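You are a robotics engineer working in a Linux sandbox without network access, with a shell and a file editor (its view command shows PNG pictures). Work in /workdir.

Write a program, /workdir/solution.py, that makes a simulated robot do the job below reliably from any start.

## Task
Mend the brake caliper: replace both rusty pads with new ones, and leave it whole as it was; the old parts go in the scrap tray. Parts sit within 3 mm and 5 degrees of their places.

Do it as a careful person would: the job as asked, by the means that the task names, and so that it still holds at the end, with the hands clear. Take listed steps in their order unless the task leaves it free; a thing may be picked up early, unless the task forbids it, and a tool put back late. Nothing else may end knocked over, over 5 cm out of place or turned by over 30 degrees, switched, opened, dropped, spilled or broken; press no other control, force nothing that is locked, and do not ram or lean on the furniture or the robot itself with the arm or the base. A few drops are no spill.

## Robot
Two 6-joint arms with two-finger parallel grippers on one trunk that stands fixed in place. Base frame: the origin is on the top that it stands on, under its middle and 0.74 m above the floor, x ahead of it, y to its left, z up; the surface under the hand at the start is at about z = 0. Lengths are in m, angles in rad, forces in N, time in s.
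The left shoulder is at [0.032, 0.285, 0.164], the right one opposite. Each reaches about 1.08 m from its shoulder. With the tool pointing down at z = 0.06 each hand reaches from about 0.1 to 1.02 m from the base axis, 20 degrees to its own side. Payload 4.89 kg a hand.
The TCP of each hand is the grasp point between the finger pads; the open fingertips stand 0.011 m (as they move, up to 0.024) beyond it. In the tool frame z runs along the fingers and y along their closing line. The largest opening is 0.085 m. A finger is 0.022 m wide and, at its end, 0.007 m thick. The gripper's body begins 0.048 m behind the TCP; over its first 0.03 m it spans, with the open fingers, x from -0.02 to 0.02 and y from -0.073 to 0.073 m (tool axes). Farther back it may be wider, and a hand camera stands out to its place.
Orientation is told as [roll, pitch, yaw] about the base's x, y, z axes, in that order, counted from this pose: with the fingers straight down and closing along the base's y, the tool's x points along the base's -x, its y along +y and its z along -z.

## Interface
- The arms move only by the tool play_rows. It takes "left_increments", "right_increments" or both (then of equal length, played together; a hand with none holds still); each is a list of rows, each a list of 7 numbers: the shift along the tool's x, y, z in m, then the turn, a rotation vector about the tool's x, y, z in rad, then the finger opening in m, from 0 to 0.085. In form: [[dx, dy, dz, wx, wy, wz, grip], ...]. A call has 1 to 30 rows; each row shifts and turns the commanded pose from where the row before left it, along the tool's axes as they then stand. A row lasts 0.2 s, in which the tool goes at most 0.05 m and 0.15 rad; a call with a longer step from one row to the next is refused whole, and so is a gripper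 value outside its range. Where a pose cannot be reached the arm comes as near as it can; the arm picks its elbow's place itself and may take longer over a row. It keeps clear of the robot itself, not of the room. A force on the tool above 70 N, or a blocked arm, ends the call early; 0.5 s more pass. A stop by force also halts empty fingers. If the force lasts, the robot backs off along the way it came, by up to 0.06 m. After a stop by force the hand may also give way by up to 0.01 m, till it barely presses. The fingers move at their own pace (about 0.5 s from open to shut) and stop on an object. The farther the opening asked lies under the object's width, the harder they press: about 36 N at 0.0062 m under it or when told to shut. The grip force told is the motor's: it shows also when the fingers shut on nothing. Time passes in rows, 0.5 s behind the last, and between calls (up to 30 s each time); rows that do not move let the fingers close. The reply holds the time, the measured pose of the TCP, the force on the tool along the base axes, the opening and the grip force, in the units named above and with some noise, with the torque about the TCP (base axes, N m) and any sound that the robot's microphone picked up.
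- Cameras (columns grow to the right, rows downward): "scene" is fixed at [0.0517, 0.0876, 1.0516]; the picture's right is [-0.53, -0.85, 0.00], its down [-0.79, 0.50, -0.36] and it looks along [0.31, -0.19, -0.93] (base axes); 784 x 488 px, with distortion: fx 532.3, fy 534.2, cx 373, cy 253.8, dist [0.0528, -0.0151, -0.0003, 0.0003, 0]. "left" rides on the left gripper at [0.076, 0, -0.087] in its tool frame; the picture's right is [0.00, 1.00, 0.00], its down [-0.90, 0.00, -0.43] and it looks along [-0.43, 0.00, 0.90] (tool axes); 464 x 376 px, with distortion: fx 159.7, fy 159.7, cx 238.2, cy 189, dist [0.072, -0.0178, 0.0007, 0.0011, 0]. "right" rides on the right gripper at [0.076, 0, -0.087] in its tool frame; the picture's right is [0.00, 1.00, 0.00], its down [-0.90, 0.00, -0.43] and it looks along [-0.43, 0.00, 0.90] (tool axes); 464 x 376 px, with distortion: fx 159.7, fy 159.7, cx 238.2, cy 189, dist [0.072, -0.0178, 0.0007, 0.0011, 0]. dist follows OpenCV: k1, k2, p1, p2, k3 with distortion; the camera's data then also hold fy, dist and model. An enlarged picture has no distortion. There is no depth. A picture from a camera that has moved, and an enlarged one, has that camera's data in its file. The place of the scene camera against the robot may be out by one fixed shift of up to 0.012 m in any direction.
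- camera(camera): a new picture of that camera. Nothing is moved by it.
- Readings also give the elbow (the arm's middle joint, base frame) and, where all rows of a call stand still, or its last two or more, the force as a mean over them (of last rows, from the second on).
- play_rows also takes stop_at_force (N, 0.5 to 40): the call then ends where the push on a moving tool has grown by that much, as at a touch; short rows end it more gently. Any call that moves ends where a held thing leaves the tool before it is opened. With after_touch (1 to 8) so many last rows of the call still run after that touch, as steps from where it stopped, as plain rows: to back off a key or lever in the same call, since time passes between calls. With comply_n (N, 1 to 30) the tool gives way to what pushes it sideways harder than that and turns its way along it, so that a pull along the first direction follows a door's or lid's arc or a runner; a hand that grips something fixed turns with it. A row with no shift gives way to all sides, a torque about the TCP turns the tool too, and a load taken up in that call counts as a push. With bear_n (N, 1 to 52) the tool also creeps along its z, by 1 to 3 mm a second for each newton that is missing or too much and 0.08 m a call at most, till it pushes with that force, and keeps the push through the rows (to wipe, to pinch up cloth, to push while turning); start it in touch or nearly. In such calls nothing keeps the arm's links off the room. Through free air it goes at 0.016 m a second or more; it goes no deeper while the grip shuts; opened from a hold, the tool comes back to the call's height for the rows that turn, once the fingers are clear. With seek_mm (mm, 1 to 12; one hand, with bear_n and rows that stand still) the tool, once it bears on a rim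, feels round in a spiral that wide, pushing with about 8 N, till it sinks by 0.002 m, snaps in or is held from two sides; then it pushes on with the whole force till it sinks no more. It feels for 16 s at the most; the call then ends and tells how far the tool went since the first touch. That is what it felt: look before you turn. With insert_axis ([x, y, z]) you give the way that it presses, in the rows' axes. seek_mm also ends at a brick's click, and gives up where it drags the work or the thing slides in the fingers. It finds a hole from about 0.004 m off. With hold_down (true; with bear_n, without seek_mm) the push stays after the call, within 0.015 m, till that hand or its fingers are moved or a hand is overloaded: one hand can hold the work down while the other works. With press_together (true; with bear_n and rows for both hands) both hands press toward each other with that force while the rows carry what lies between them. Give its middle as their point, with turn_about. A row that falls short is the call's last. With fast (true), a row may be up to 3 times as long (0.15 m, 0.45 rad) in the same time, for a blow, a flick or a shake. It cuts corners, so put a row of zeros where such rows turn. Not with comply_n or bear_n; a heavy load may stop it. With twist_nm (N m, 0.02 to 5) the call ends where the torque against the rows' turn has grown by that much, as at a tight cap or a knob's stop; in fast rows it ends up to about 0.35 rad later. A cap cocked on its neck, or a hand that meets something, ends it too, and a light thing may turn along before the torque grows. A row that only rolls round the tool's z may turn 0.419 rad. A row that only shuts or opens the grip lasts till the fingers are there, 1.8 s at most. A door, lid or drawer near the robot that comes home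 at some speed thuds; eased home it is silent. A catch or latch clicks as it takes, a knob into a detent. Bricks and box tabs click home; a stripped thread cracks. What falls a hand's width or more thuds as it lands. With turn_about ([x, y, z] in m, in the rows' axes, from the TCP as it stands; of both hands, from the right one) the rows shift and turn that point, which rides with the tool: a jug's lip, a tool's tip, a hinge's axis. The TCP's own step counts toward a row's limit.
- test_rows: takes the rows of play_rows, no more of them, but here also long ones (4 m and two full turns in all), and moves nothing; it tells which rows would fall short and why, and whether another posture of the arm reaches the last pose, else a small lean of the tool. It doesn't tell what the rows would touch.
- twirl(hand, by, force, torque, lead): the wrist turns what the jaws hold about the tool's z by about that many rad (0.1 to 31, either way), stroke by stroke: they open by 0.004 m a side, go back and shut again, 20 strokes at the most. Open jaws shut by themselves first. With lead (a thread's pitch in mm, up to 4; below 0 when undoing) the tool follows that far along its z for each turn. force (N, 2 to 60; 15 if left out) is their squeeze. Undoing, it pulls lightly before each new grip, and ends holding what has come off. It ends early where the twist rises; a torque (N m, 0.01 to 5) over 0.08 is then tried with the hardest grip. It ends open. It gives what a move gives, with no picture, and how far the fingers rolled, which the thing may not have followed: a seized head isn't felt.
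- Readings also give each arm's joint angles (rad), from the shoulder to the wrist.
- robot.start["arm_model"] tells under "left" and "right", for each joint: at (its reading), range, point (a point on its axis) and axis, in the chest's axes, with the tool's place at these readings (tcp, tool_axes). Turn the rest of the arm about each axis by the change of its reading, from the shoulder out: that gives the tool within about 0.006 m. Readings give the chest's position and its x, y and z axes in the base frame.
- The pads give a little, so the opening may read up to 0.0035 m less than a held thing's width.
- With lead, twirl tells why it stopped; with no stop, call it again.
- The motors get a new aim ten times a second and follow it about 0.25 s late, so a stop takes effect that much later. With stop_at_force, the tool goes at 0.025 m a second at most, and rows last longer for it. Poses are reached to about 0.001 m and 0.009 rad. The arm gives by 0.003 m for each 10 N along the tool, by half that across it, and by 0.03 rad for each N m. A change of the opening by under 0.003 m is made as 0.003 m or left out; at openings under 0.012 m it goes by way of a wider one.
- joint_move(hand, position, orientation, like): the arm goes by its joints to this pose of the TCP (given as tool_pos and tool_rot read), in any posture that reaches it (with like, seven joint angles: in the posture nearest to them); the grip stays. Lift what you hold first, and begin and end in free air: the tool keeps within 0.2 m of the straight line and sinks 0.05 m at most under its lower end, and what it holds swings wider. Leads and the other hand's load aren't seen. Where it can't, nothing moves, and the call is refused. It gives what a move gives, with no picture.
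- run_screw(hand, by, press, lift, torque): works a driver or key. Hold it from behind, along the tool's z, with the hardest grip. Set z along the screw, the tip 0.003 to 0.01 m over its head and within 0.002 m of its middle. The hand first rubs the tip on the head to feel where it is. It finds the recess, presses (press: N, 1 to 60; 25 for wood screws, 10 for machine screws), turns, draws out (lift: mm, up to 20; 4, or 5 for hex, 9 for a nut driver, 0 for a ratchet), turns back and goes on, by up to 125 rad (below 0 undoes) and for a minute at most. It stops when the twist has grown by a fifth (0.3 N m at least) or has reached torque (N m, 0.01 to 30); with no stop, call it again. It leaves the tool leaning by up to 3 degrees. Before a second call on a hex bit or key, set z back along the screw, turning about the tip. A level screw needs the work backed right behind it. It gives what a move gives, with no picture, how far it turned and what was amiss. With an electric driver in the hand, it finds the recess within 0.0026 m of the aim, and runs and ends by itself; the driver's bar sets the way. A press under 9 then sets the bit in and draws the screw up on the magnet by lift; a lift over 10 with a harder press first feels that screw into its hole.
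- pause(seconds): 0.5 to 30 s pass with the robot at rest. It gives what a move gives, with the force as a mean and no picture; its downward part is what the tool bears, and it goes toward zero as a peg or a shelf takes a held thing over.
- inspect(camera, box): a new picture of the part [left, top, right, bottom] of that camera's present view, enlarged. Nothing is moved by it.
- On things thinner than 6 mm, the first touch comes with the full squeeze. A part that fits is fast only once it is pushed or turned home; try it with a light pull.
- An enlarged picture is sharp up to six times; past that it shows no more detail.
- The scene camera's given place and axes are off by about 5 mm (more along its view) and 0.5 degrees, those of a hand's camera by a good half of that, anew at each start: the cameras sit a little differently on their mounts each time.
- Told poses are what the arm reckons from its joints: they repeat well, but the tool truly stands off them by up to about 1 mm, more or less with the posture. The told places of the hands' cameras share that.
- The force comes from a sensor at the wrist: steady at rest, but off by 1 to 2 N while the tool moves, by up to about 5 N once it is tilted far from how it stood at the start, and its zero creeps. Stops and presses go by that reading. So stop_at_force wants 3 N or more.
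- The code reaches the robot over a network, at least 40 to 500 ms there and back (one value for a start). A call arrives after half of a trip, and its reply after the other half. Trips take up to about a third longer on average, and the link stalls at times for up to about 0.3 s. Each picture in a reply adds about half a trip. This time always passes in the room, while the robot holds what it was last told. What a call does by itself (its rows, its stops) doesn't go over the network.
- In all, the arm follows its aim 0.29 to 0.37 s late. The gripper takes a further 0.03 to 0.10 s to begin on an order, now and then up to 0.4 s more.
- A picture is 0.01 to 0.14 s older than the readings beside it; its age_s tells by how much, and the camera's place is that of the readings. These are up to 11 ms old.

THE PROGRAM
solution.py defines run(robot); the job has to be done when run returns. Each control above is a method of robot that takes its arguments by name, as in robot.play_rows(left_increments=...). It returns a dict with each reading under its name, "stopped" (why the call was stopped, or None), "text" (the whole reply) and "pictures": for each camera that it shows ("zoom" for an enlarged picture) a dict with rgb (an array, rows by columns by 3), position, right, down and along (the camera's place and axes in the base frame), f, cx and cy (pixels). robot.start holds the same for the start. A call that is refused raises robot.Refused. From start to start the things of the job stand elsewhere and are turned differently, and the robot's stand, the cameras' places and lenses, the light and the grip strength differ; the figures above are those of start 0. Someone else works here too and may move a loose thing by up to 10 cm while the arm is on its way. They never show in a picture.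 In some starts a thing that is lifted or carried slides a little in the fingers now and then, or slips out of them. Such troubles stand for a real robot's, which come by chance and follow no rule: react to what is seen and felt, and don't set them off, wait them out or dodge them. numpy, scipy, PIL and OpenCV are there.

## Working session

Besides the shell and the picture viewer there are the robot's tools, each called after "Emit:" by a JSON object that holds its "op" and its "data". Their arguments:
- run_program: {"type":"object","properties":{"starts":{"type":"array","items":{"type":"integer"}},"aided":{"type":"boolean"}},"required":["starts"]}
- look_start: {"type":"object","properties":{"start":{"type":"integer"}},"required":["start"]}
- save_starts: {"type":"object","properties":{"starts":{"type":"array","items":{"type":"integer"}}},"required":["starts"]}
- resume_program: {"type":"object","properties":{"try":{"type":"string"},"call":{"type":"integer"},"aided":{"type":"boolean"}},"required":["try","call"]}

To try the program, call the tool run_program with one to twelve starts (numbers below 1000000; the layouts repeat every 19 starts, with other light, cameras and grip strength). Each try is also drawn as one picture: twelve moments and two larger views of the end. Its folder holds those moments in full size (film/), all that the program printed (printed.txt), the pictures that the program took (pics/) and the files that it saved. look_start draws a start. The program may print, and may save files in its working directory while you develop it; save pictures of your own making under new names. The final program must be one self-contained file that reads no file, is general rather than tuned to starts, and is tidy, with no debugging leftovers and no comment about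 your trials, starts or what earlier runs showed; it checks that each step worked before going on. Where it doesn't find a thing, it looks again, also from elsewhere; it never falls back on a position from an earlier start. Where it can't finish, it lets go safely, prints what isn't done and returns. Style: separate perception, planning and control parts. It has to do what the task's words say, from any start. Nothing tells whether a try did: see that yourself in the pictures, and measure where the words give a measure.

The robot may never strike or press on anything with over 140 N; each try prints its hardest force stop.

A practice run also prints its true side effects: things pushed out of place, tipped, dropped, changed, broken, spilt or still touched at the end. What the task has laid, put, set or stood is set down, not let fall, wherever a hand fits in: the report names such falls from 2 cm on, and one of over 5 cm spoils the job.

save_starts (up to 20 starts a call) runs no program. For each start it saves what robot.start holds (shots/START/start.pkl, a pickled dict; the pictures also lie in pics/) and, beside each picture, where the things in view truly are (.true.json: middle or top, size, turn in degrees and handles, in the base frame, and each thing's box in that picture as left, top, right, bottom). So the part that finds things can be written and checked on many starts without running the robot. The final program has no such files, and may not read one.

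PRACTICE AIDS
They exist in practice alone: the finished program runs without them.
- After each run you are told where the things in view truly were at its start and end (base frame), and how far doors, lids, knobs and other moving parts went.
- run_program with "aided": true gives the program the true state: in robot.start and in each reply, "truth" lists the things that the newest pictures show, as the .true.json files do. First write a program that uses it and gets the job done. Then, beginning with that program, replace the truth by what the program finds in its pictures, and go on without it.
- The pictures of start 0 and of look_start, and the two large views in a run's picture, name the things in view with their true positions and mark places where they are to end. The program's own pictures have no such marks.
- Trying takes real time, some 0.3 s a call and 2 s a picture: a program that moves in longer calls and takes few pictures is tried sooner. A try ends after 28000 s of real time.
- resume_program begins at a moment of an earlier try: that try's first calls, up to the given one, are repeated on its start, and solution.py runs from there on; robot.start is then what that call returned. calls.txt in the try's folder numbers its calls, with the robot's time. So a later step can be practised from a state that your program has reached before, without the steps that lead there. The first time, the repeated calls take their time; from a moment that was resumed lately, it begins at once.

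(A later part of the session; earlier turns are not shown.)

```bash
cd /workdir && ls && wc -l src/* dev/* && cat src/10_geometry.py src/15_shapes.py
```

```text
bak
build.sh
dev
last.sh
mont.py
pics
runs
shots
show_truth.py
solution.py
src
start0
   204 src/10_geometry.py
    99 src/15_shapes.py
   260 src/20_vision.py
   148 src/25_search.py
   146 src/30_planning.py
   187 src/32_grasps.py
    44 src/34_ways.py
   135 src/40_control.py
    82 src/45_crew.py
   203 src/50_lookout.py
   131 src/55_handler.py
   190 src/60_job.py
    32 dev/cal0.py
    18 dev/col.py
   110 dev/debug.py
    73 dev/dims.py
    17 dev/e1.py
    20 dev/e2.py
    39 dev/e3.py
    35 dev/e4.py
    43 dev/e5.py
    61 dev/e6.py
    25 dev/e7.py
    46 dev/e8.py
     5 dev/e9.py
     5 dev/ed.py
    28 dev/geo.py
     1 dev/m0.npy
     8 dev/pushlog.py
    12 dev/t1.py
    14 dev/v.py
    72 dev/xlib.py
  2493 total
"""Replace the two pads of a brake caliper.

One hand holds the caliper down while the other draws the retaining pins back till they
clear the pads.  The anti-rattle plate waits on the bench, the rusty pads are laid in the
scrap tray, and the new pads, the plate and the pins go in as the leaflet shows.

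Every step begins and ends with a look, and the next step follows from what was seen.  So a
thing that has slipped or has been moved is found again, and its step is done again.

The parts of the file: geometry, perception, planning, control, and the job itself.
"""
import collections
import contextlib
import functools
import itertools

import cv2
import numpy as np
from scipy.spatial import ConvexHull
from scipy.spatial.transform import Rotation

# ==========================================================================================
# Geometry: poses (4 x 4 matrices, metres, degrees) and the shapes of the things
# ==========================================================================================

MM = 1e-3
X, Y, Z = np.eye(3)


def turn(axis, degrees):
    return Rotation.from_rotvec(np.asarray(axis, float) * np.radians(degrees)).as_matrix()


def pose(position=(0, 0, 0), rotation=None):
    result = np.eye(4)
    result[:3, 3] = position
    if rotation is not None:
        result[:3, :3] = rotation
    return result


def inverse(frame):
    return pose(-frame[:3, :3].T @ frame[:3, 3], frame[:3, :3].T)


def apply(frame, points):
    return np.asarray(points) @ frame[:3, :3].T + frame[:3, 3]


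def shifted(frame, offset):
    """The frame moved along the base's axes."""
    return pose(offset) @ frame


def nudge(step):
    """The pose for a shift and a rotation vector, given as six numbers."""
    return pose(step[:3], Rotation.from_rotvec(step[3:]).as_matrix())


def rotvec(rotation):
    return Rotation.from_matrix(rotation).as_rotvec()


def unit(vector):
    return vector / max(np.linalg.norm(vector), 1e-12)


def angle(a, b):
    """The angle between two directions."""
    return np.degrees(np.arccos(np.clip(unit(a) @ unit(b), -1, 1)))


def heading(vector):
    return np.degrees(np.arctan2(vector[1], vector[0]))


def apart(a, b):
    """The distance and the turn between two poses."""
    return (np.linalg.norm(a[:3, 3] - b[:3, 3]),
            np.degrees(np.linalg.norm(rotvec(a[:3, :3].T @ b[:3, :3]))))


# A convex piece of one colour.  Its outline is made of points, its bulk of planes.
Solid = collections.namedtuple('Solid', 'colour points planes')


def hull(colour, points, bulk=None):
    """The solid round the points (mm)."""
    planes = ConvexHull(np.asarray(points if bulk is None else bulk, float) * MM).equations
    return Solid(colour, np.asarray(points, float) * MM, np.unique(planes.round(7), axis=0))


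def box(colour, xs, ys, zs, fillet=0.0):
    """A block between the given limits (mm), with rounded edges."""
    limits = np.sort(np.array([xs, ys, zs], float))
    corners = np.array(list(itertools.product(*limits)))
    if not fillet:
        return hull(colour, corners)
    outward = np.sign(corners - limits.mean(1))
    ways = np.array([unit(np.array(way, float)) * (1 + 0.03 * (sum(way) > 1))
                     for way in itertools.product((0, 1), repeat=3) if any(way)])
    points = corners[:, None] + fillet * outward[:, None] * (ways - 1)
    return hull(colour, points.reshape(-1, 3), corners)


def turned(colour, axis, centre, profile, sides=16):
    """A round piece along an axis (0, 1 or 2); profile lists (place on the axis, radius)."""
    phi = np.arange(sides) * 2 * np.pi / sides
    ring = np.c_[np.cos(phi), np.sin(phi)] * 1.01
    return hull(colour, np.vstack([np.insert(centre + radius * ring, axis, at, axis=1)
                                   for at, radius in profile]))


class Shape:
    """A rigid set of solids.  paint is the colour by which the cameras know it."""

    def __init__(self, name, paint, solids):
        self.name, self.paint, self.solids = name, paint, solids
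        self.points = np.vstack([solid.points for solid in solids])
        self.planes = np.vstack([solid.planes for solid in solids]).astype(np.float32)
        self.first_plane = np.cumsum([0] + [len(solid.planes) for solid in solids[:-1]])
        self.colours = np.array([solid.colour for solid in solids])
        self.middle = (self.points.min(0) + self.points.max(0)) / 2
        self.radius = np.linalg.norm(self.points - self.middle, axis=1).max()

    def skin(self):
        """Points all over the surface, closer together on small solids."""
        patches = []
        for solid in self.solids:
            size = np.ptp(solid.points, axis=0).max()
            spacing = np.clip(size / 12, 3 * MM, 10 * MM)
            count = int(1.5 * size / spacing) + 1
            shares = np.array([(i, j, count - i - j) for i in range(count + 1)
                               for j in range(count + 1 - i)]) / count
            points = (shares @ solid.points[ConvexHull(solid.points).simplices]).reshape(-1, 3)
            kept = np.unique((points / spacing).round(), axis=0, return_index=True)[1]
            patches += [solid.points, points[kept]]
        return np.vstack(patches)


class Thing:
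    """A shape at a place.  The place of a thing that rests on a support is counted from that."""

    def __init__(self, shape, place, support=None):
        self.shape, self.place, self.support = shape, place, support

    def at(self, place):
        return Thing(self.shape, place)

    @property
    def pose(self):
        return self.place if self.support is None else self.support.pose @ self.place

    @property
    def centre(self):
        return apply(self.pose, self.shape.middle)

    @property
    def foot(self):
        """The height of the lowest point."""
        return apply(self.pose, self.shape.points)[:, 2].min()

    def hits(self, origin, rays, margin=0.0):
        """How far along each ray each solid begins (rays x solids); inf for a miss."""
        planes, first = self.shape.planes, self.shape.first_plane
        offset = planes[:, :3] @ apply(inverse(self.pose), origin) + planes[:, 3] - margin
        slope = planes[:, :3] @ (rays @ self.pose[:3, :3]).T.astype(np.float32)
        slope[slope == 0] = 1e-12
        reach = -offset.astype(np.float32)[:, None] / slope
        enter = np.maximum.reduceat(np.where(slope < 0, reach, -np.inf), first)
        leave = np.minimum.reduceat(np.where(slope > 0, reach, np.inf), first)
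        return np.where((enter < leave) & (enter > 0), enter, np.inf).T

    def distance(self, points):
        """About how far each point is from the thing; below zero inside it."""
        local = apply(inverse(self.pose), points).astype(np.float32)
        beyond = self.shape.planes[:, :3] @ local.T + self.shape.planes[:, 3:]
        return np.maximum.reduceat(beyond, self.shape.first_plane).min(0)


def together(support, riders):
    """One thing made of a support and what rests on it, whose colour is left open."""
    solids = [Solid('any', apply(rider.place, solid.points), solid.planes @ inverse(rider.place))
              for rider in riders for solid in rider.shape.solids]
    shape = support.shape
    return Thing(Shape(shape.name, shape.paint, shape.solids + solids), support.pose)


def grounded(shape, place, height):
    """The place raised or lowered till the shape's lowest point is at that height."""
    return shifted(place, (height - Thing(shape, place).foot) * Z)


def gap(points, obstacles):
    """The least distance from the points to the bench or an obstacle."""
    least = points[:, 2].min()
    for thing in obstacles:
        near = np.linalg.norm(points - thing.centre, axis=1) < thing.shape.radius + max(least, 0)
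        if near.any():
            least = min(least, thing.distance(points[near]).min())
    return least


def caliper_solids():
    """x runs along the pins, away from their heads; the origin is on the bench."""
    solids = [box('wood', (-75, 75), (-100, 100), (0, 14), 1.5),
              turned('brass', 2, (42, -59), [(112, 5.5), (118, 5.5), (129, 2.5)], 8)]
    for side in (-1, 1):
        solids += [box('red', (28 * side, 56 * side), (-72.2, 72.2), (39, 112.6), 5.5),
                   box('red', (-28, 28), (39.3 * side, 72.3 * side), (100, 112), 1.5),
                   box('red', (-15.5, 15.5), (53.5 * side, 59.5 * side), (112, 115)),
                   box('red', (12.8 * side, 28 * side), (-39.3, 39.3), (40, 50)),
                   turned('red', 0, (26 * side, 119), [(-44, 7.7), (-28.3, 7.7)]),
                   turned('red', 0, (26 * side, 119), [(28.3, 9.1), (49, 9.1)])]
        for end in (-1, 1):
            solids += [
                box('red', (12.8 * side, 28 * side), (39.3 * end, 72 * end), (40, 100), 1.5),
                box('steel', (12 * side, 21 * side), (34 * end, 39 * end), (50, 104)),
                box('wood', (30 * side, 52 * side), (46 * end, 66 * end), (14, 40)),
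                turned('red', 0, (21 * end, 76.5), [(56 * side, 16), (62 * side, 15)], 12),
                turned('iron', 0, (56 * end, 98), [(56 * side, 5.5), (62 * side, 5.5)], 6)]
    return solids


def pad_solids(colour, lining):
    """x points to the lining, z to the tab; the origin is amid the back plate's foot."""
    return [box(colour, (-2.5, 2.5), (-38, 38), (0, 61.5), 0.8),
            box(colour, (-2.5, 2.5), (-35, 35), (61, 78), 0.8),
            box(colour, (-2.5, 2.5), (-14, 14), (77.5, 92), 1.0),
            box('lining', (2.5, 2.5 + lining), (-32.6, 32.6), (3, 51.3), 0.8)]


def tray_solids():
    """y runs along its length; the origin is on the bench."""
    solids = [box('black', (-82, 82), (-102, 102), (0, 4))]
    for side in (-1, 1):
        solids += [box('black', (79 * side, 85 * side), (-99, 99), (0, 28)),
                   box('black', (-79, 79), (99 * side, 105 * side), (0, 28))]
    return solids


CALIPER = Shape('caliper', 'red', caliper_solids())
RUSTY_PAD = Shape('rusty pad', 'rust', pad_solids('rust', 3))
NEW_PAD = Shape('new pad', 'blue', pad_solids('blue', 11))
TRAY = Shape('scrap tray', 'black', tray_solids())
PIN = Shape('pin', 'brass', [
    turned('brass', 0, (0, 0), [(-7.5, 5.2), (-6.7, 6), (6.7, 6), (7.5, 5.2)]),
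    turned('brass', 0, (0, 0), [(7.5, 3), (90.5, 3), (96.5, 1.2)])])
PLATE = Shape('anti-rattle plate', 'steel', [
    box('steel', (-19.5, 19.5), (-52, 52), (0, 2)),
    box('steel', (-10, 10), (-10, 10), (2, 22), 2.5)])
STAND = Shape('pad stand', 'wood', [
    box('wood', (-48, 48), (-52, 52), (0, 7)), box('wood', (-22, 22), (-52, 52), (7, 34)),
    box('wood', (-48, -41), (-52, 52), (7, 34)), box('wood', (41, 48), (-52, 52), (7, 34))])

# Room that is not for the hands: the robot's mast and shoulders, and what stands behind the work.
TRUNK = Shape('trunk', None, [
    turned('any', 2, (0, 0), [(0, 68), (130, 68)], 8),
    turned('any', 2, (0, 0), [(0, 42), (900, 42)], 8),
    box('any', (-40, 108), (250, 500), (0, 230)), box('any', (-40, 108), (-250, -500), (0, 230))])
BACKDROP = Shape('backdrop', None, [hull('paper', [
    (x, y, z) for y in (-500, 500) for x, z in ((100, 0), (175, 275), (400, 275), (400, 0))])])

# Where the parts belong, in the frame of the caliper or of the stand.
PIN_SEATS = [pose(np.array([-51.3, 26 * side, 119]) * MM) for side in (-1, 1)]
PLATE_SEATS = [pose(112 * MM * Z, turn(Z, yaw)) for yaw in (0, 180)]
PAD_SEATS = [pose(rotation=turn(Z, yaw)) @ pose(np.array([-24.5, 0, 50]) * MM)
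             for yaw in (0, 180)]
STAND_SLOTS = [pose(rotation=turn(Z, yaw)) @ pose(np.array([-37, 0, 7.5]) * MM, turn(Y, 3))
               for yaw in (0, 180)]
SEATS = {PIN: PIN_SEATS, PLATE: PLATE_SEATS, NEW_PAD: PAD_SEATS, RUSTY_PAD: PAD_SEATS}
PIN_CLEAR = 74.3 * MM   # drawn so far, a pin's tip has left the pads
PIN_DRAWN = 77.5 * MM   # and so far, its boss still holds it
TRAY_FLOOR = 4 * MM

# The camera on a hand, in the tool's frame.
CAMERA = pose((0.076, 0, -0.087), turn(Y, -25.45) @ turn(Z, 90))


def fingertip(opening):
    """How far the fingertips stand beyond the TCP."""
    return 0.0238 - 0.0128 * ((opening - 0.01) / 0.075) ** 2


@functools.lru_cache(maxsize=None)
def hand_shape(opening_mm):
    half, tip = opening_mm / 2, fingertip(opening_mm * MM) / MM
    finger = [(half, tip), (half + 9, tip), (half + 13, tip - 40), (half, tip - 40)]
    links = [(half, tip - 38), (half + 28, tip - 44), (68, -66), (70, -92), (8, -85)]
    solids = [box('any', (-20, 20), (-42, 42), (-100, -48)),
              turned('any', 2, (0, 0), [(-280, 48), (-100, 40)], 10),
              box('any', (-58, 102), (-20, 20), (-128, -80))]
    for side, (profile, depth) in itertools.product((-1, 1), ((finger, 11), (links, 19))):
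        solids.append(hull('any', [(x, y * side, z) for x in (-depth, depth)
                                     for y, z in profile]))
    return Shape('hand', None, solids)


def hand(opening, tool=np.eye(4)):
    return Thing(hand_shape(round(opening / MM)), tool)
```

```bash
cd /workdir && cat src/20_vision.py src/25_search.py
```

```text
# ==========================================================================================
# Perception: pictures, colours, and fitting the shapes to them
# ==========================================================================================

# Hue range and least saturation of the paints, with the bench taken as grey.
HUES = {'red': (-16, 8, 0.36), 'rust': (8.5, 24, 0.26), 'wood': (24, 41, 0.25),
        'brass': (41, 85, 0.2), 'blue': (195, 240, 0.38)}
# The colours that may be taken for a paint.
LOOKALIKES = {paint: (paint, 'any') for paint in HUES}
LOOKALIKES['steel'] = ('steel', 'any', 'black', 'iron', 'lining', 'blue')

# How far a fit may shift (m) and turn (rad) a thing, or a camera on its mount.
LEVEL = np.array([0.03, 0.03, 1e-5, 1e-5, 1e-5, 0.5])
UNTILTED = np.array([0.02, 0.02, 0.02, 1e-5, 1e-5, 0.3])
FREE = np.array([0.02, 0.02, 0.02, 0.3, 0.3, 0.3])
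PINCHED = np.array([0.02, 1e-4, 0.02, 1e-4, 0.3, 1e-4])   # in the axes of the holding tool
MOUNT_PLAY = np.array([0.002, 0.002, 0.003, 0.004, 0.004, 0.004])

LEAST_LIKENESS = 0.55


def bench_tint(rgb):
    """The colour of the bench in a picture that shows much of it, with green as 1."""
    hsv = cv2.cvtColor(rgb, cv2.COLOR_RGB2HSV)
    grey = rgb[(hsv[..., 1] < 95) & (hsv[..., 2] > 50) & (hsv[..., 2] < 210)].astype(float)
    return np.median(grey / grey[:, 1:2], axis=0) if len(grey) else np.ones(3)


def hue_layer(balanced, low, high, least):
    hue, saturation, value = cv2.split(cv2.cvtColor(balanced, cv2.COLOR_RGB2HSV))
    off = np.abs((hue - (low + high) / 2 + 180) % 360 - 180)
    return (np.clip(0.5 + ((high - low) / 2 - off) / 5, 0, 1)
            * np.clip(0.5 + (saturation - least) / 0.14, 0, 1)
            * np.clip((saturation * value - 0.03) / 0.04, 0, 1))


def steel_layer(balanced):
    """Steel is a grey that is a little bluer than the bench."""
    red, green, blue = cv2.split(np.log(cv2.GaussianBlur(balanced, (0, 0), 1) + 0.03))
    blueness = blue - (red + green) / 2
    return (np.clip((blueness - 0.025) / 0.035, 0, 1) * np.clip((0.32 - blueness) / 0.1, 0, 1)
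            * np.clip((0.2 - np.abs(red - green)) / 0.08, 0, 1))


class Lens:
    """What is learnt about one camera: its colour cast, and how it sits on its mount."""

    def __init__(self):
        self.tint = None
        self.mount = np.zeros(6)


class View:
    """One picture without distortion.  screens are the robot's parts that hide some of it, and
    strays are the paints of missing parts, which may hide anything."""

    def __init__(self, picture, lens, screens, strays):
        axes = np.array([picture['right'], picture['down'], picture['along']]).T
        self.told = pose(picture['position'], Rotation.from_matrix(axes).as_matrix())
        self.focal = picture['f']
        self.middle = np.array([picture['cx'], picture['cy']])
        self.rgb = np.asarray(picture['rgb'], np.uint8)
        self.size = np.array(self.rgb.shape[1::-1])
        self.lens, self.screens, self.strays = lens, screens, strays
        if lens.tint is None:
            lens.tint = bench_tint(self.rgb)
        balanced = (self.rgb / (255 * lens.tint)).astype(np.float32)
        self.balanced = cv2.GaussianBlur(balanced, (0, 0), 0.7)
        self.layers = {}

    @property
    def pose(self):
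        return self.told @ nudge(self.lens.mount)

    @property
    def eye(self):
        return self.pose[:3, 3]

    def project(self, points):
        local = apply(inverse(self.pose), points)
        return local[..., :2] / np.maximum(local[..., 2:], MM) * self.focal + self.middle

    def rays(self, pixels):
        """The directions of the pixels, each of depth 1."""
        flat = (np.atleast_2d(pixels) - self.middle) / self.focal
        return np.c_[flat, np.ones(len(flat))] @ self.pose[:3, :3].T

    def on_level(self, pixel, height):
        """Where the pixel lies if it shows something at that height."""
        ray = self.rays(pixel)[0]
        return self.eye + ray * (height - self.eye[2]) / min(ray[2], -MM)

    def scale(self, point):
        """Pixels to the metre at that point."""
        return self.focal / max(apply(inverse(self.pose), point)[2], 0.02)

    def shows(self, pixels, border=0):
        return np.all((pixels >= border) & (pixels <= self.size - 1 - border), axis=-1)

    def layer(self, paint):
        """How surely (0 to 1) each pixel has the paint."""
        if paint not in self.layers:
            self.layers[paint] = (hue_layer(self.balanced, *HUES[paint]) if paint in HUES
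                                  else steel_layer(self.balanced))
        return self.layers[paint]


def sample(layer, pixels):
    """The layer's values at a table (rows x columns x 2) of pixels."""
    return cv2.remap(layer, pixels.astype(np.float32), None, cv2.INTER_LINEAR,
                     borderMode=cv2.BORDER_REPLICATE)


def lattice(xs, ys):
    return np.stack(np.meshgrid(xs, ys), axis=-1)


def first_hits(things, eye, rays, margin=0.0):
    """The depth and the colour of what each ray meets first."""
    depth, colour = np.full(len(rays), np.inf), np.full(len(rays), '', '<U8')
    ways = rays / np.linalg.norm(rays, axis=1, keepdims=True)
    for thing in things:
        near = np.flatnonzero(np.linalg.norm(np.cross(ways, thing.centre - eye), axis=1)
                              < thing.shape.radius + 2 * margin)
        if len(near):
            hits = thing.hits(eye, rays[near], margin)
            nearer = hits.min(1) < depth[near]
            depth[near[nearer]] = hits.min(1)[nearer]
            colour[near[nearer]] = thing.shape.colours[hits.argmin(1)[nearer]]
    return depth, colour


def outline(thing, view, others, spacing):
    """Points of the thing where its paint should end in the view, and the outward directions."""
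    eye, shape, frame = view.eye, thing.shape, thing.pose
    points, normals, owners = [], [], []
    for index, solid in enumerate(shape.solids):
        if solid.colour not in (shape.paint, 'lining'):
            continue
        corners = apply(frame, solid.points)
        pixels = view.project(corners)
        ring = cv2.convexHull(pixels.astype(np.float32), returnPoints=False)[:, 0]
        ends = np.roll(ring, -1)
        sides = pixels[ends] - pixels[ring]
        lengths = np.linalg.norm(sides, axis=1) + 1e-9
        run = np.r_[0, np.cumsum(lengths)]
        marks = np.arange(0.5, run[-1], max(spacing, run[-1] / 400))
        side = np.searchsorted(run, marks) - 1
        share = ((marks - run[side]) / lengths[side])[:, None]
        points.append(corners[ring[side]] * (1 - share) + corners[ends[side]] * share)
        normals.append(sides[side, ::-1] * [1, -1] / lengths[side, None])
        owners.append(np.full(len(marks), index))
    points, normals, owners = np.vstack(points), np.vstack(normals), np.concatenate(owners)
    shown = view.shows(view.project(points), 3)
    points, normals, owners = points[shown], normals[shown], owners[shown]

    own = thing.hits(eye, points - eye, 0.5 * MM)
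    own[np.arange(len(owners)), owners] = np.inf
    depth, behind = first_hits([*others, *view.screens], eye, points - eye, 0.3 * MM)
    behind = np.where(own.min(1) < depth, shape.colours[own.argmin(1)], behind)
    painted = shape.colours[owners] == shape.paint
    edge = (painted != (behind == shape.paint)) | (shape.paint == 'steel')
    keep = edge & (np.minimum(depth, own.min(1)) > 1)
    return points[keep], np.where(painted[:, None], normals, -normals)[keep]


def find_edges(view, paint, pixels, normals, reach):
    """How far along each direction the paint truly ends, and how plainly (0 to 1).  That is where
    the picture changes most, close to where the paint gives out."""
    steps = np.arange(-reach - 3, reach + 4)

    def fall(layer):
        line = sample(layer, pixels[:, None] + steps[:, None] * normals[:, None])
        return (line[:, :-4] + line[:, 1:-3] - line[:, 3:-1] - line[:, 4:]) / 2

    change = np.linalg.norm(fall(view.balanced), axis=2)
    if paint in HUES:
        plain = cv2.dilate(fall(view.layer(paint)), np.ones((1, 5)))
    elif paint == 'steel':
        change = np.hypot(change, 0.1 * fall(view.layer(paint)))
        plain = change / (change + 0.12)
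    else:
        plain = -fall(np.log(view.balanced.mean(2) + 0.05))
    before, here, after = change[:, :-2], change[:, 1:-1], change[:, 2:]
    plain = np.clip((plain[:, 1:-1] - 0.2) / 0.4, 0, 1) * (here >= before) * (here >= after)
    misses = steps[3:-3] + np.clip(
        0.5 * (after - before) / np.maximum(2 * here - before - after, 1e-6), -0.5, 0.5)
    best = (plain * here / (here + 0.12) * np.exp(-0.5 * (misses / reach) ** 2)).argmax(1)
    return misses[np.arange(len(best)), best], plain[np.arange(len(best)), best]


def edge_equations(thing, views, others, reach):
    """Misses of the outline (pixels), their weights, and how they change with the thing's
    pose (about its centre, in base axes) and with the camera's mount."""
    parts = [(np.zeros(0), np.zeros(0), np.zeros((0, 6)), np.zeros((0, 6)))]
    for view in views:
        span = int(np.clip(reach * view.scale(thing.centre), 3, 40))
        points, normals = outline(thing, view, others, 4 + span / 4)
        if len(points):
            misses, plain = find_edges(view, thing.shape.paint, view.project(points), normals, span)
            local = apply(inverse(view.pose), points)
            slope = np.c_[normals, -np.sum(normals * local[:, :2], 1) / local[:, 2]]
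            slope *= view.focal / local[:, 2:]
            in_base = slope @ view.pose[:3, :3].T
            parts.append((misses, plain, np.c_[in_base, np.cross(points - thing.centre, in_base)],
                          -np.c_[slope, np.cross(local, slope)]))
    return [np.concatenate(part) for part in zip(*parts)]


def robust_step(slopes, misses, weights, offset, spread):
    """The step that best closes the misses, while offset + step stays about within spread."""
    step = np.zeros(len(spread))
    for _ in range(4):
        left = misses - slopes @ step
        usual = max(1.5 * np.median(np.abs(left[weights > 0])), 0.8) if weights.any() else 1.0
        trust = weights / (1 + (left / (2 * usual)) ** 2) / (3 * usual) ** 2
        step = np.linalg.solve(slopes.T @ (slopes * trust[:, None]) + np.diag(spread ** -2.0),
                               slopes.T @ (misses * trust) - offset / spread ** 2)
    return step


def moved(thing, step):
    """The thing after a shift and a turn about its centre."""
    return thing.at(pose(thing.centre) @ nudge(step) @ pose(-thing.centre) @ thing.pose)


def fit(thing, views, others, spread, reach=6 * MM, axes=np.eye(3)):
    """The thing at the place nearby where its outline best suits the views.  The spread is counted
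    along and about the axes."""
    offset, basis = np.zeros(6), np.kron(np.eye(2), axes)
    for span in np.geomspace(reach, 0.8 * MM, 7):
        misses, weights, slopes, _ = edge_equations(thing, views, others, span)
        step = robust_step(slopes @ basis, misses, weights, offset, spread)
        thing, offset = moved(thing, basis @ step), offset + step
    return thing


def fit_with_mount(thing, views, others):
    """Fit a thing that stands on the bench together with the mount of the views' camera."""
    lens = views[0].lens
    for span in np.geomspace(8 * MM, 1 * MM, 8):
        misses, weights, by_pose, by_mount = edge_equations(thing, views, others, span)
        step = robust_step(np.c_[by_pose, by_mount], misses, weights * 0.2,
                           np.r_[np.zeros(6), lens.mount], np.r_[LEVEL, MOUNT_PLAY])
        thing, lens.mount = moved(thing, step[:6]), lens.mount + step[6:]
    return thing


def align(view, landmark, others):
    """Correct the view's place so that it shows the landmark where that is known to be."""
    seen = fit(landmark, [view], others, MOUNT_PLAY, 4 * MM)
    view.told = landmark.pose @ inverse(seen.pose) @ view.told


def edge_share(thing, views, others):
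    """The share of the thing's outline that lies on an edge in the views."""
    misses, weights, _, _ = edge_equations(thing, views, others, MM)
    return np.sum((weights > 0.3) & (np.abs(misses) < 2.0)) / max(len(misses), 30)


class Patch:
    """A coarse grid of pixels round a spot, to compare guesses with a view's paint quickly."""

    def __init__(self, view, shape, spot, radius, others):
        side = np.linspace(-radius, radius, 72 if shape is PIN else 48)
        pixels = view.project(spot) + lattice(side, side) * view.scale(spot)
        self.eye, self.rays = view.eye, view.rays(pixels.reshape(-1, 2))
        self.cell = (side[1] - side[0]) * view.pose[:3, :2]
        shown = view.shows(pixels)
        for paint in set(view.strays) - {shape.paint}:
            shown &= sample(view.layer(paint), pixels) < 0.5
        depth, colour = (each.reshape(shown.shape) for each in
                         first_hits([*others, *view.screens], self.eye, self.rays, MM))
        self.depth = np.where(shown, depth + 2 * MM, 0)
        self.seen = sample(view.layer(shape.paint), pixels) * shown
        self.unexplained = self.seen * ~np.isin(colour, LOOKALIKES[shape.paint])

    def expected(self, thing):
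        """Where the thing would show its paint, and the surroundings where it would not."""
        depth, colour = (each.reshape(self.depth.shape)
                         for each in first_hits([thing], self.eye, self.rays))
        painted = (colour == thing.shape.paint) & (depth < self.depth)
        near = cv2.dilate(np.uint8(depth < np.inf), np.ones((13, 13))) > 0
        return painted, near & ~painted & (colour != 'any')

    def overlap(self, thing):
        """How many cells both the thing and the view paint, and how many either does."""
        painted, bare = self.expected(thing)
        return np.array([self.seen[painted].sum(), painted.sum() + self.unexplained[bare].sum()])

    def drift(self, thing):
        """The shift across the view that best brings the thing onto the unexplained paint."""
        painted, bare = self.expected(thing)
        reach = len(painted) // 3
        match = cv2.matchTemplate(np.pad(self.unexplained, reach),
                                  np.float32(painted - 0.2 * bare), cv2.TM_CCORR)
        _, peak, _, cell = cv2.minMaxLoc(cv2.GaussianBlur(match, (0, 0), 0.7))
        return self.cell @ (np.array(cell) - reach) * (peak > 1)


class Evidence:
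    """What some views say about a thing of a shape near a spot."""

    def __init__(self, shape, views, others, spot, leeway):
        self.views, self.others = views, others
        self.patches = [Patch(view, shape, spot, shape.radius + leeway, others)
                        for view in views if shape.paint in LOOKALIKES]

    def overlap(self, thing):
        """How well (0 to 1) the thing at its place covers the paint, and keeps out of the bench."""
        both, either = sum(patch.overlap(thing) for patch in self.patches)
        return both / (either + 5) * np.clip(1.1 + thing.foot / 0.03, 0, 1)

    def likeness(self, thing):
        """How well (0 to 1) the thing at its place explains paint and edges."""
        edges = edge_share(thing, self.views, self.others)
        return (2 * self.overlap(thing) + edges) / 3 if self.patches else edges

    def centred(self, thing, spread):
        """The thing shifted onto the paint that it is to explain."""
        stiffness, pull = np.diag((2 * MM / spread[:3]) ** 2), np.zeros(3)
        for patch in self.patches:
            way = unit(thing.centre - patch.eye)
            across = np.eye(3) - np.outer(way, way)
            stiffness, pull = stiffness + across, pull + across @ patch.drift(thing)
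        return thing.at(shifted(thing.pose, np.linalg.solve(stiffness, pull)))

    def sifted(self, guesses):
        """Better guesses from rough ones: the likeliest are turned a little, again and again."""
        chance = np.random.default_rng(0)
        guesses = [self.centred(guess, FREE) for guess in guesses]
        for kept, jolt in ((30, 0.2), (16, 0.12), (8, 0.06)):
            guesses = sorted(guesses, key=self.overlap)[-kept:]
            guesses += [self.centred(moved(guess, np.r_[0, 0, 0, chance.normal(0, jolt, 3)]), FREE)
                        for guess in guesses for _ in range(6)]
        return guesses

    def best(self, guesses, spread, axes=np.eye(3)):
        """The best fit from the likeliest guesses, or None if it is no good."""
        if len(guesses) > 6:
            guesses = sorted(guesses, key=self.overlap)[-(3 + len(guesses) // 20):]
        fits = [fit(guess, self.views, self.others, spread, 6 * MM, axes) for guess in guesses]
        found = fit(max(fits, key=self.likeness), self.views, self.others, spread, 3 * MM, axes)
        return found if self.likeness(found) >= LEAST_LIKENESS else None


def unexplained_spots(shape, view, others):
    """The places where the view shows the shape's paint on no known thing, largest first."""
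    pixels = lattice(*[np.arange(0, size, 2.0) for size in view.size])
    rays = view.rays(pixels.reshape(-1, 2))
    colour = first_hits([*others, *view.screens], view.eye, rays, 3 * MM)[1]
    known = np.isin(colour, LOOKALIKES[shape.paint]).reshape(pixels.shape[:2])
    mask = ((sample(view.layer(shape.paint), pixels) > 0.5) & ~known).astype(np.uint8)
    mask = cv2.morphologyEx(mask, cv2.MORPH_OPEN, np.ones((2, 2)))
    count, labels = cv2.connectedComponents(cv2.dilate(mask, np.ones((7, 7))))
    spots = []
    for label in range(1, count):
        blob = pixels[(labels == label) & (mask > 0)]
        ray = view.rays(blob.mean(0))
        spot = view.on_level(blob.mean(0), 0)
        depth = first_hits(others, view.eye, ray, 0.01)[0][0]
        if np.isfinite(depth):
            spot = view.eye + depth * ray[0]
        size = 2 * np.sqrt(len(blob)) / view.scale(spot)
        if 0.2 < size / shape.radius < 2.5:
            spots.append((size, spot))
    return [spot for _, spot in sorted(spots, key=lambda pair: -pair[0])]


def rectangles(view, size, height, others, count):
    """The poses of the plainest level rectangles of that size (x, y) and height in the view."""
    cell = np.clip(min(size) / 26, 1.5 * MM, 4 * MM)
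    side = np.arange(-0.25, 0.25, cell)
    cells = np.dstack([lattice(side, side), np.zeros((len(side), len(side)))])
    coarse = lattice(*[np.arange(0, length, 4.0) for length in view.size])
    rays = view.rays(coarse.reshape(-1, 2))
    depth = first_hits([*others, *view.screens], view.eye, rays, 3 * MM)[0]
    top = view.eye[2] + np.minimum(depth, 10) * rays[:, 2]
    free = np.float32(np.abs(np.maximum(top, 0) - height + 0.013) < 0.025)
    free = free.reshape(coarse.shape[:2])
    half = np.round(np.array(size) / 2 / cell).astype(int)
    grey, found = np.log(view.balanced.mean(2) + 0.05), []
    for yaw in range(0, 180, 4):
        frame = pose(view.on_level(view.size / 2, height), turn(Z, yaw))
        pixels = view.project(apply(frame, cells))
        plan, valid = sample(grey, pixels), sample(free, pixels / 4) * view.shows(pixels, 2)
        score = (paired_lines(plan, valid, half[0], half[1])
                 * paired_lines(plan.T.copy(), valid.T, half[1], half[0]).T)
        for _ in range(count):
            row, column = np.unravel_index(score.argmax(), score.shape)
            found.append((score[row, column], frame @ pose(cells[row, column])))
            score[max(row - 4, 0):row + 5, max(column - 4, 0):column + 5] = 0
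    distinct = []
    for _, frame in sorted(found, key=lambda pair: -pair[0]):
        if len(distinct) < count and all(apart(frame, other)[0] > 5 * cell for other in distinct):
            distinct.append(frame)
    return distinct


def paired_lines(plan, valid, half_gap, half_length):
    """How plainly straight edges run down the plan on both sides of each cell."""
    across = np.abs(cv2.blur(cv2.Sobel(plan, -1, 1, 0), (1, 7)))
    along = cv2.blur(np.abs(cv2.Sobel(plan, -1, 0, 1)), (1, 7))
    edge = cv2.dilate(across / (across + 3 * along + 0.2), np.ones((1, 3))) * valid
    line = np.pad(cv2.blur(edge, (1, 2 * half_length)), ((0, 0), (half_gap, half_gap)))
    return (line[:, :-2 * half_gap] + 0.1) * (line[:, 2 * half_gap:] + 0.1)
```

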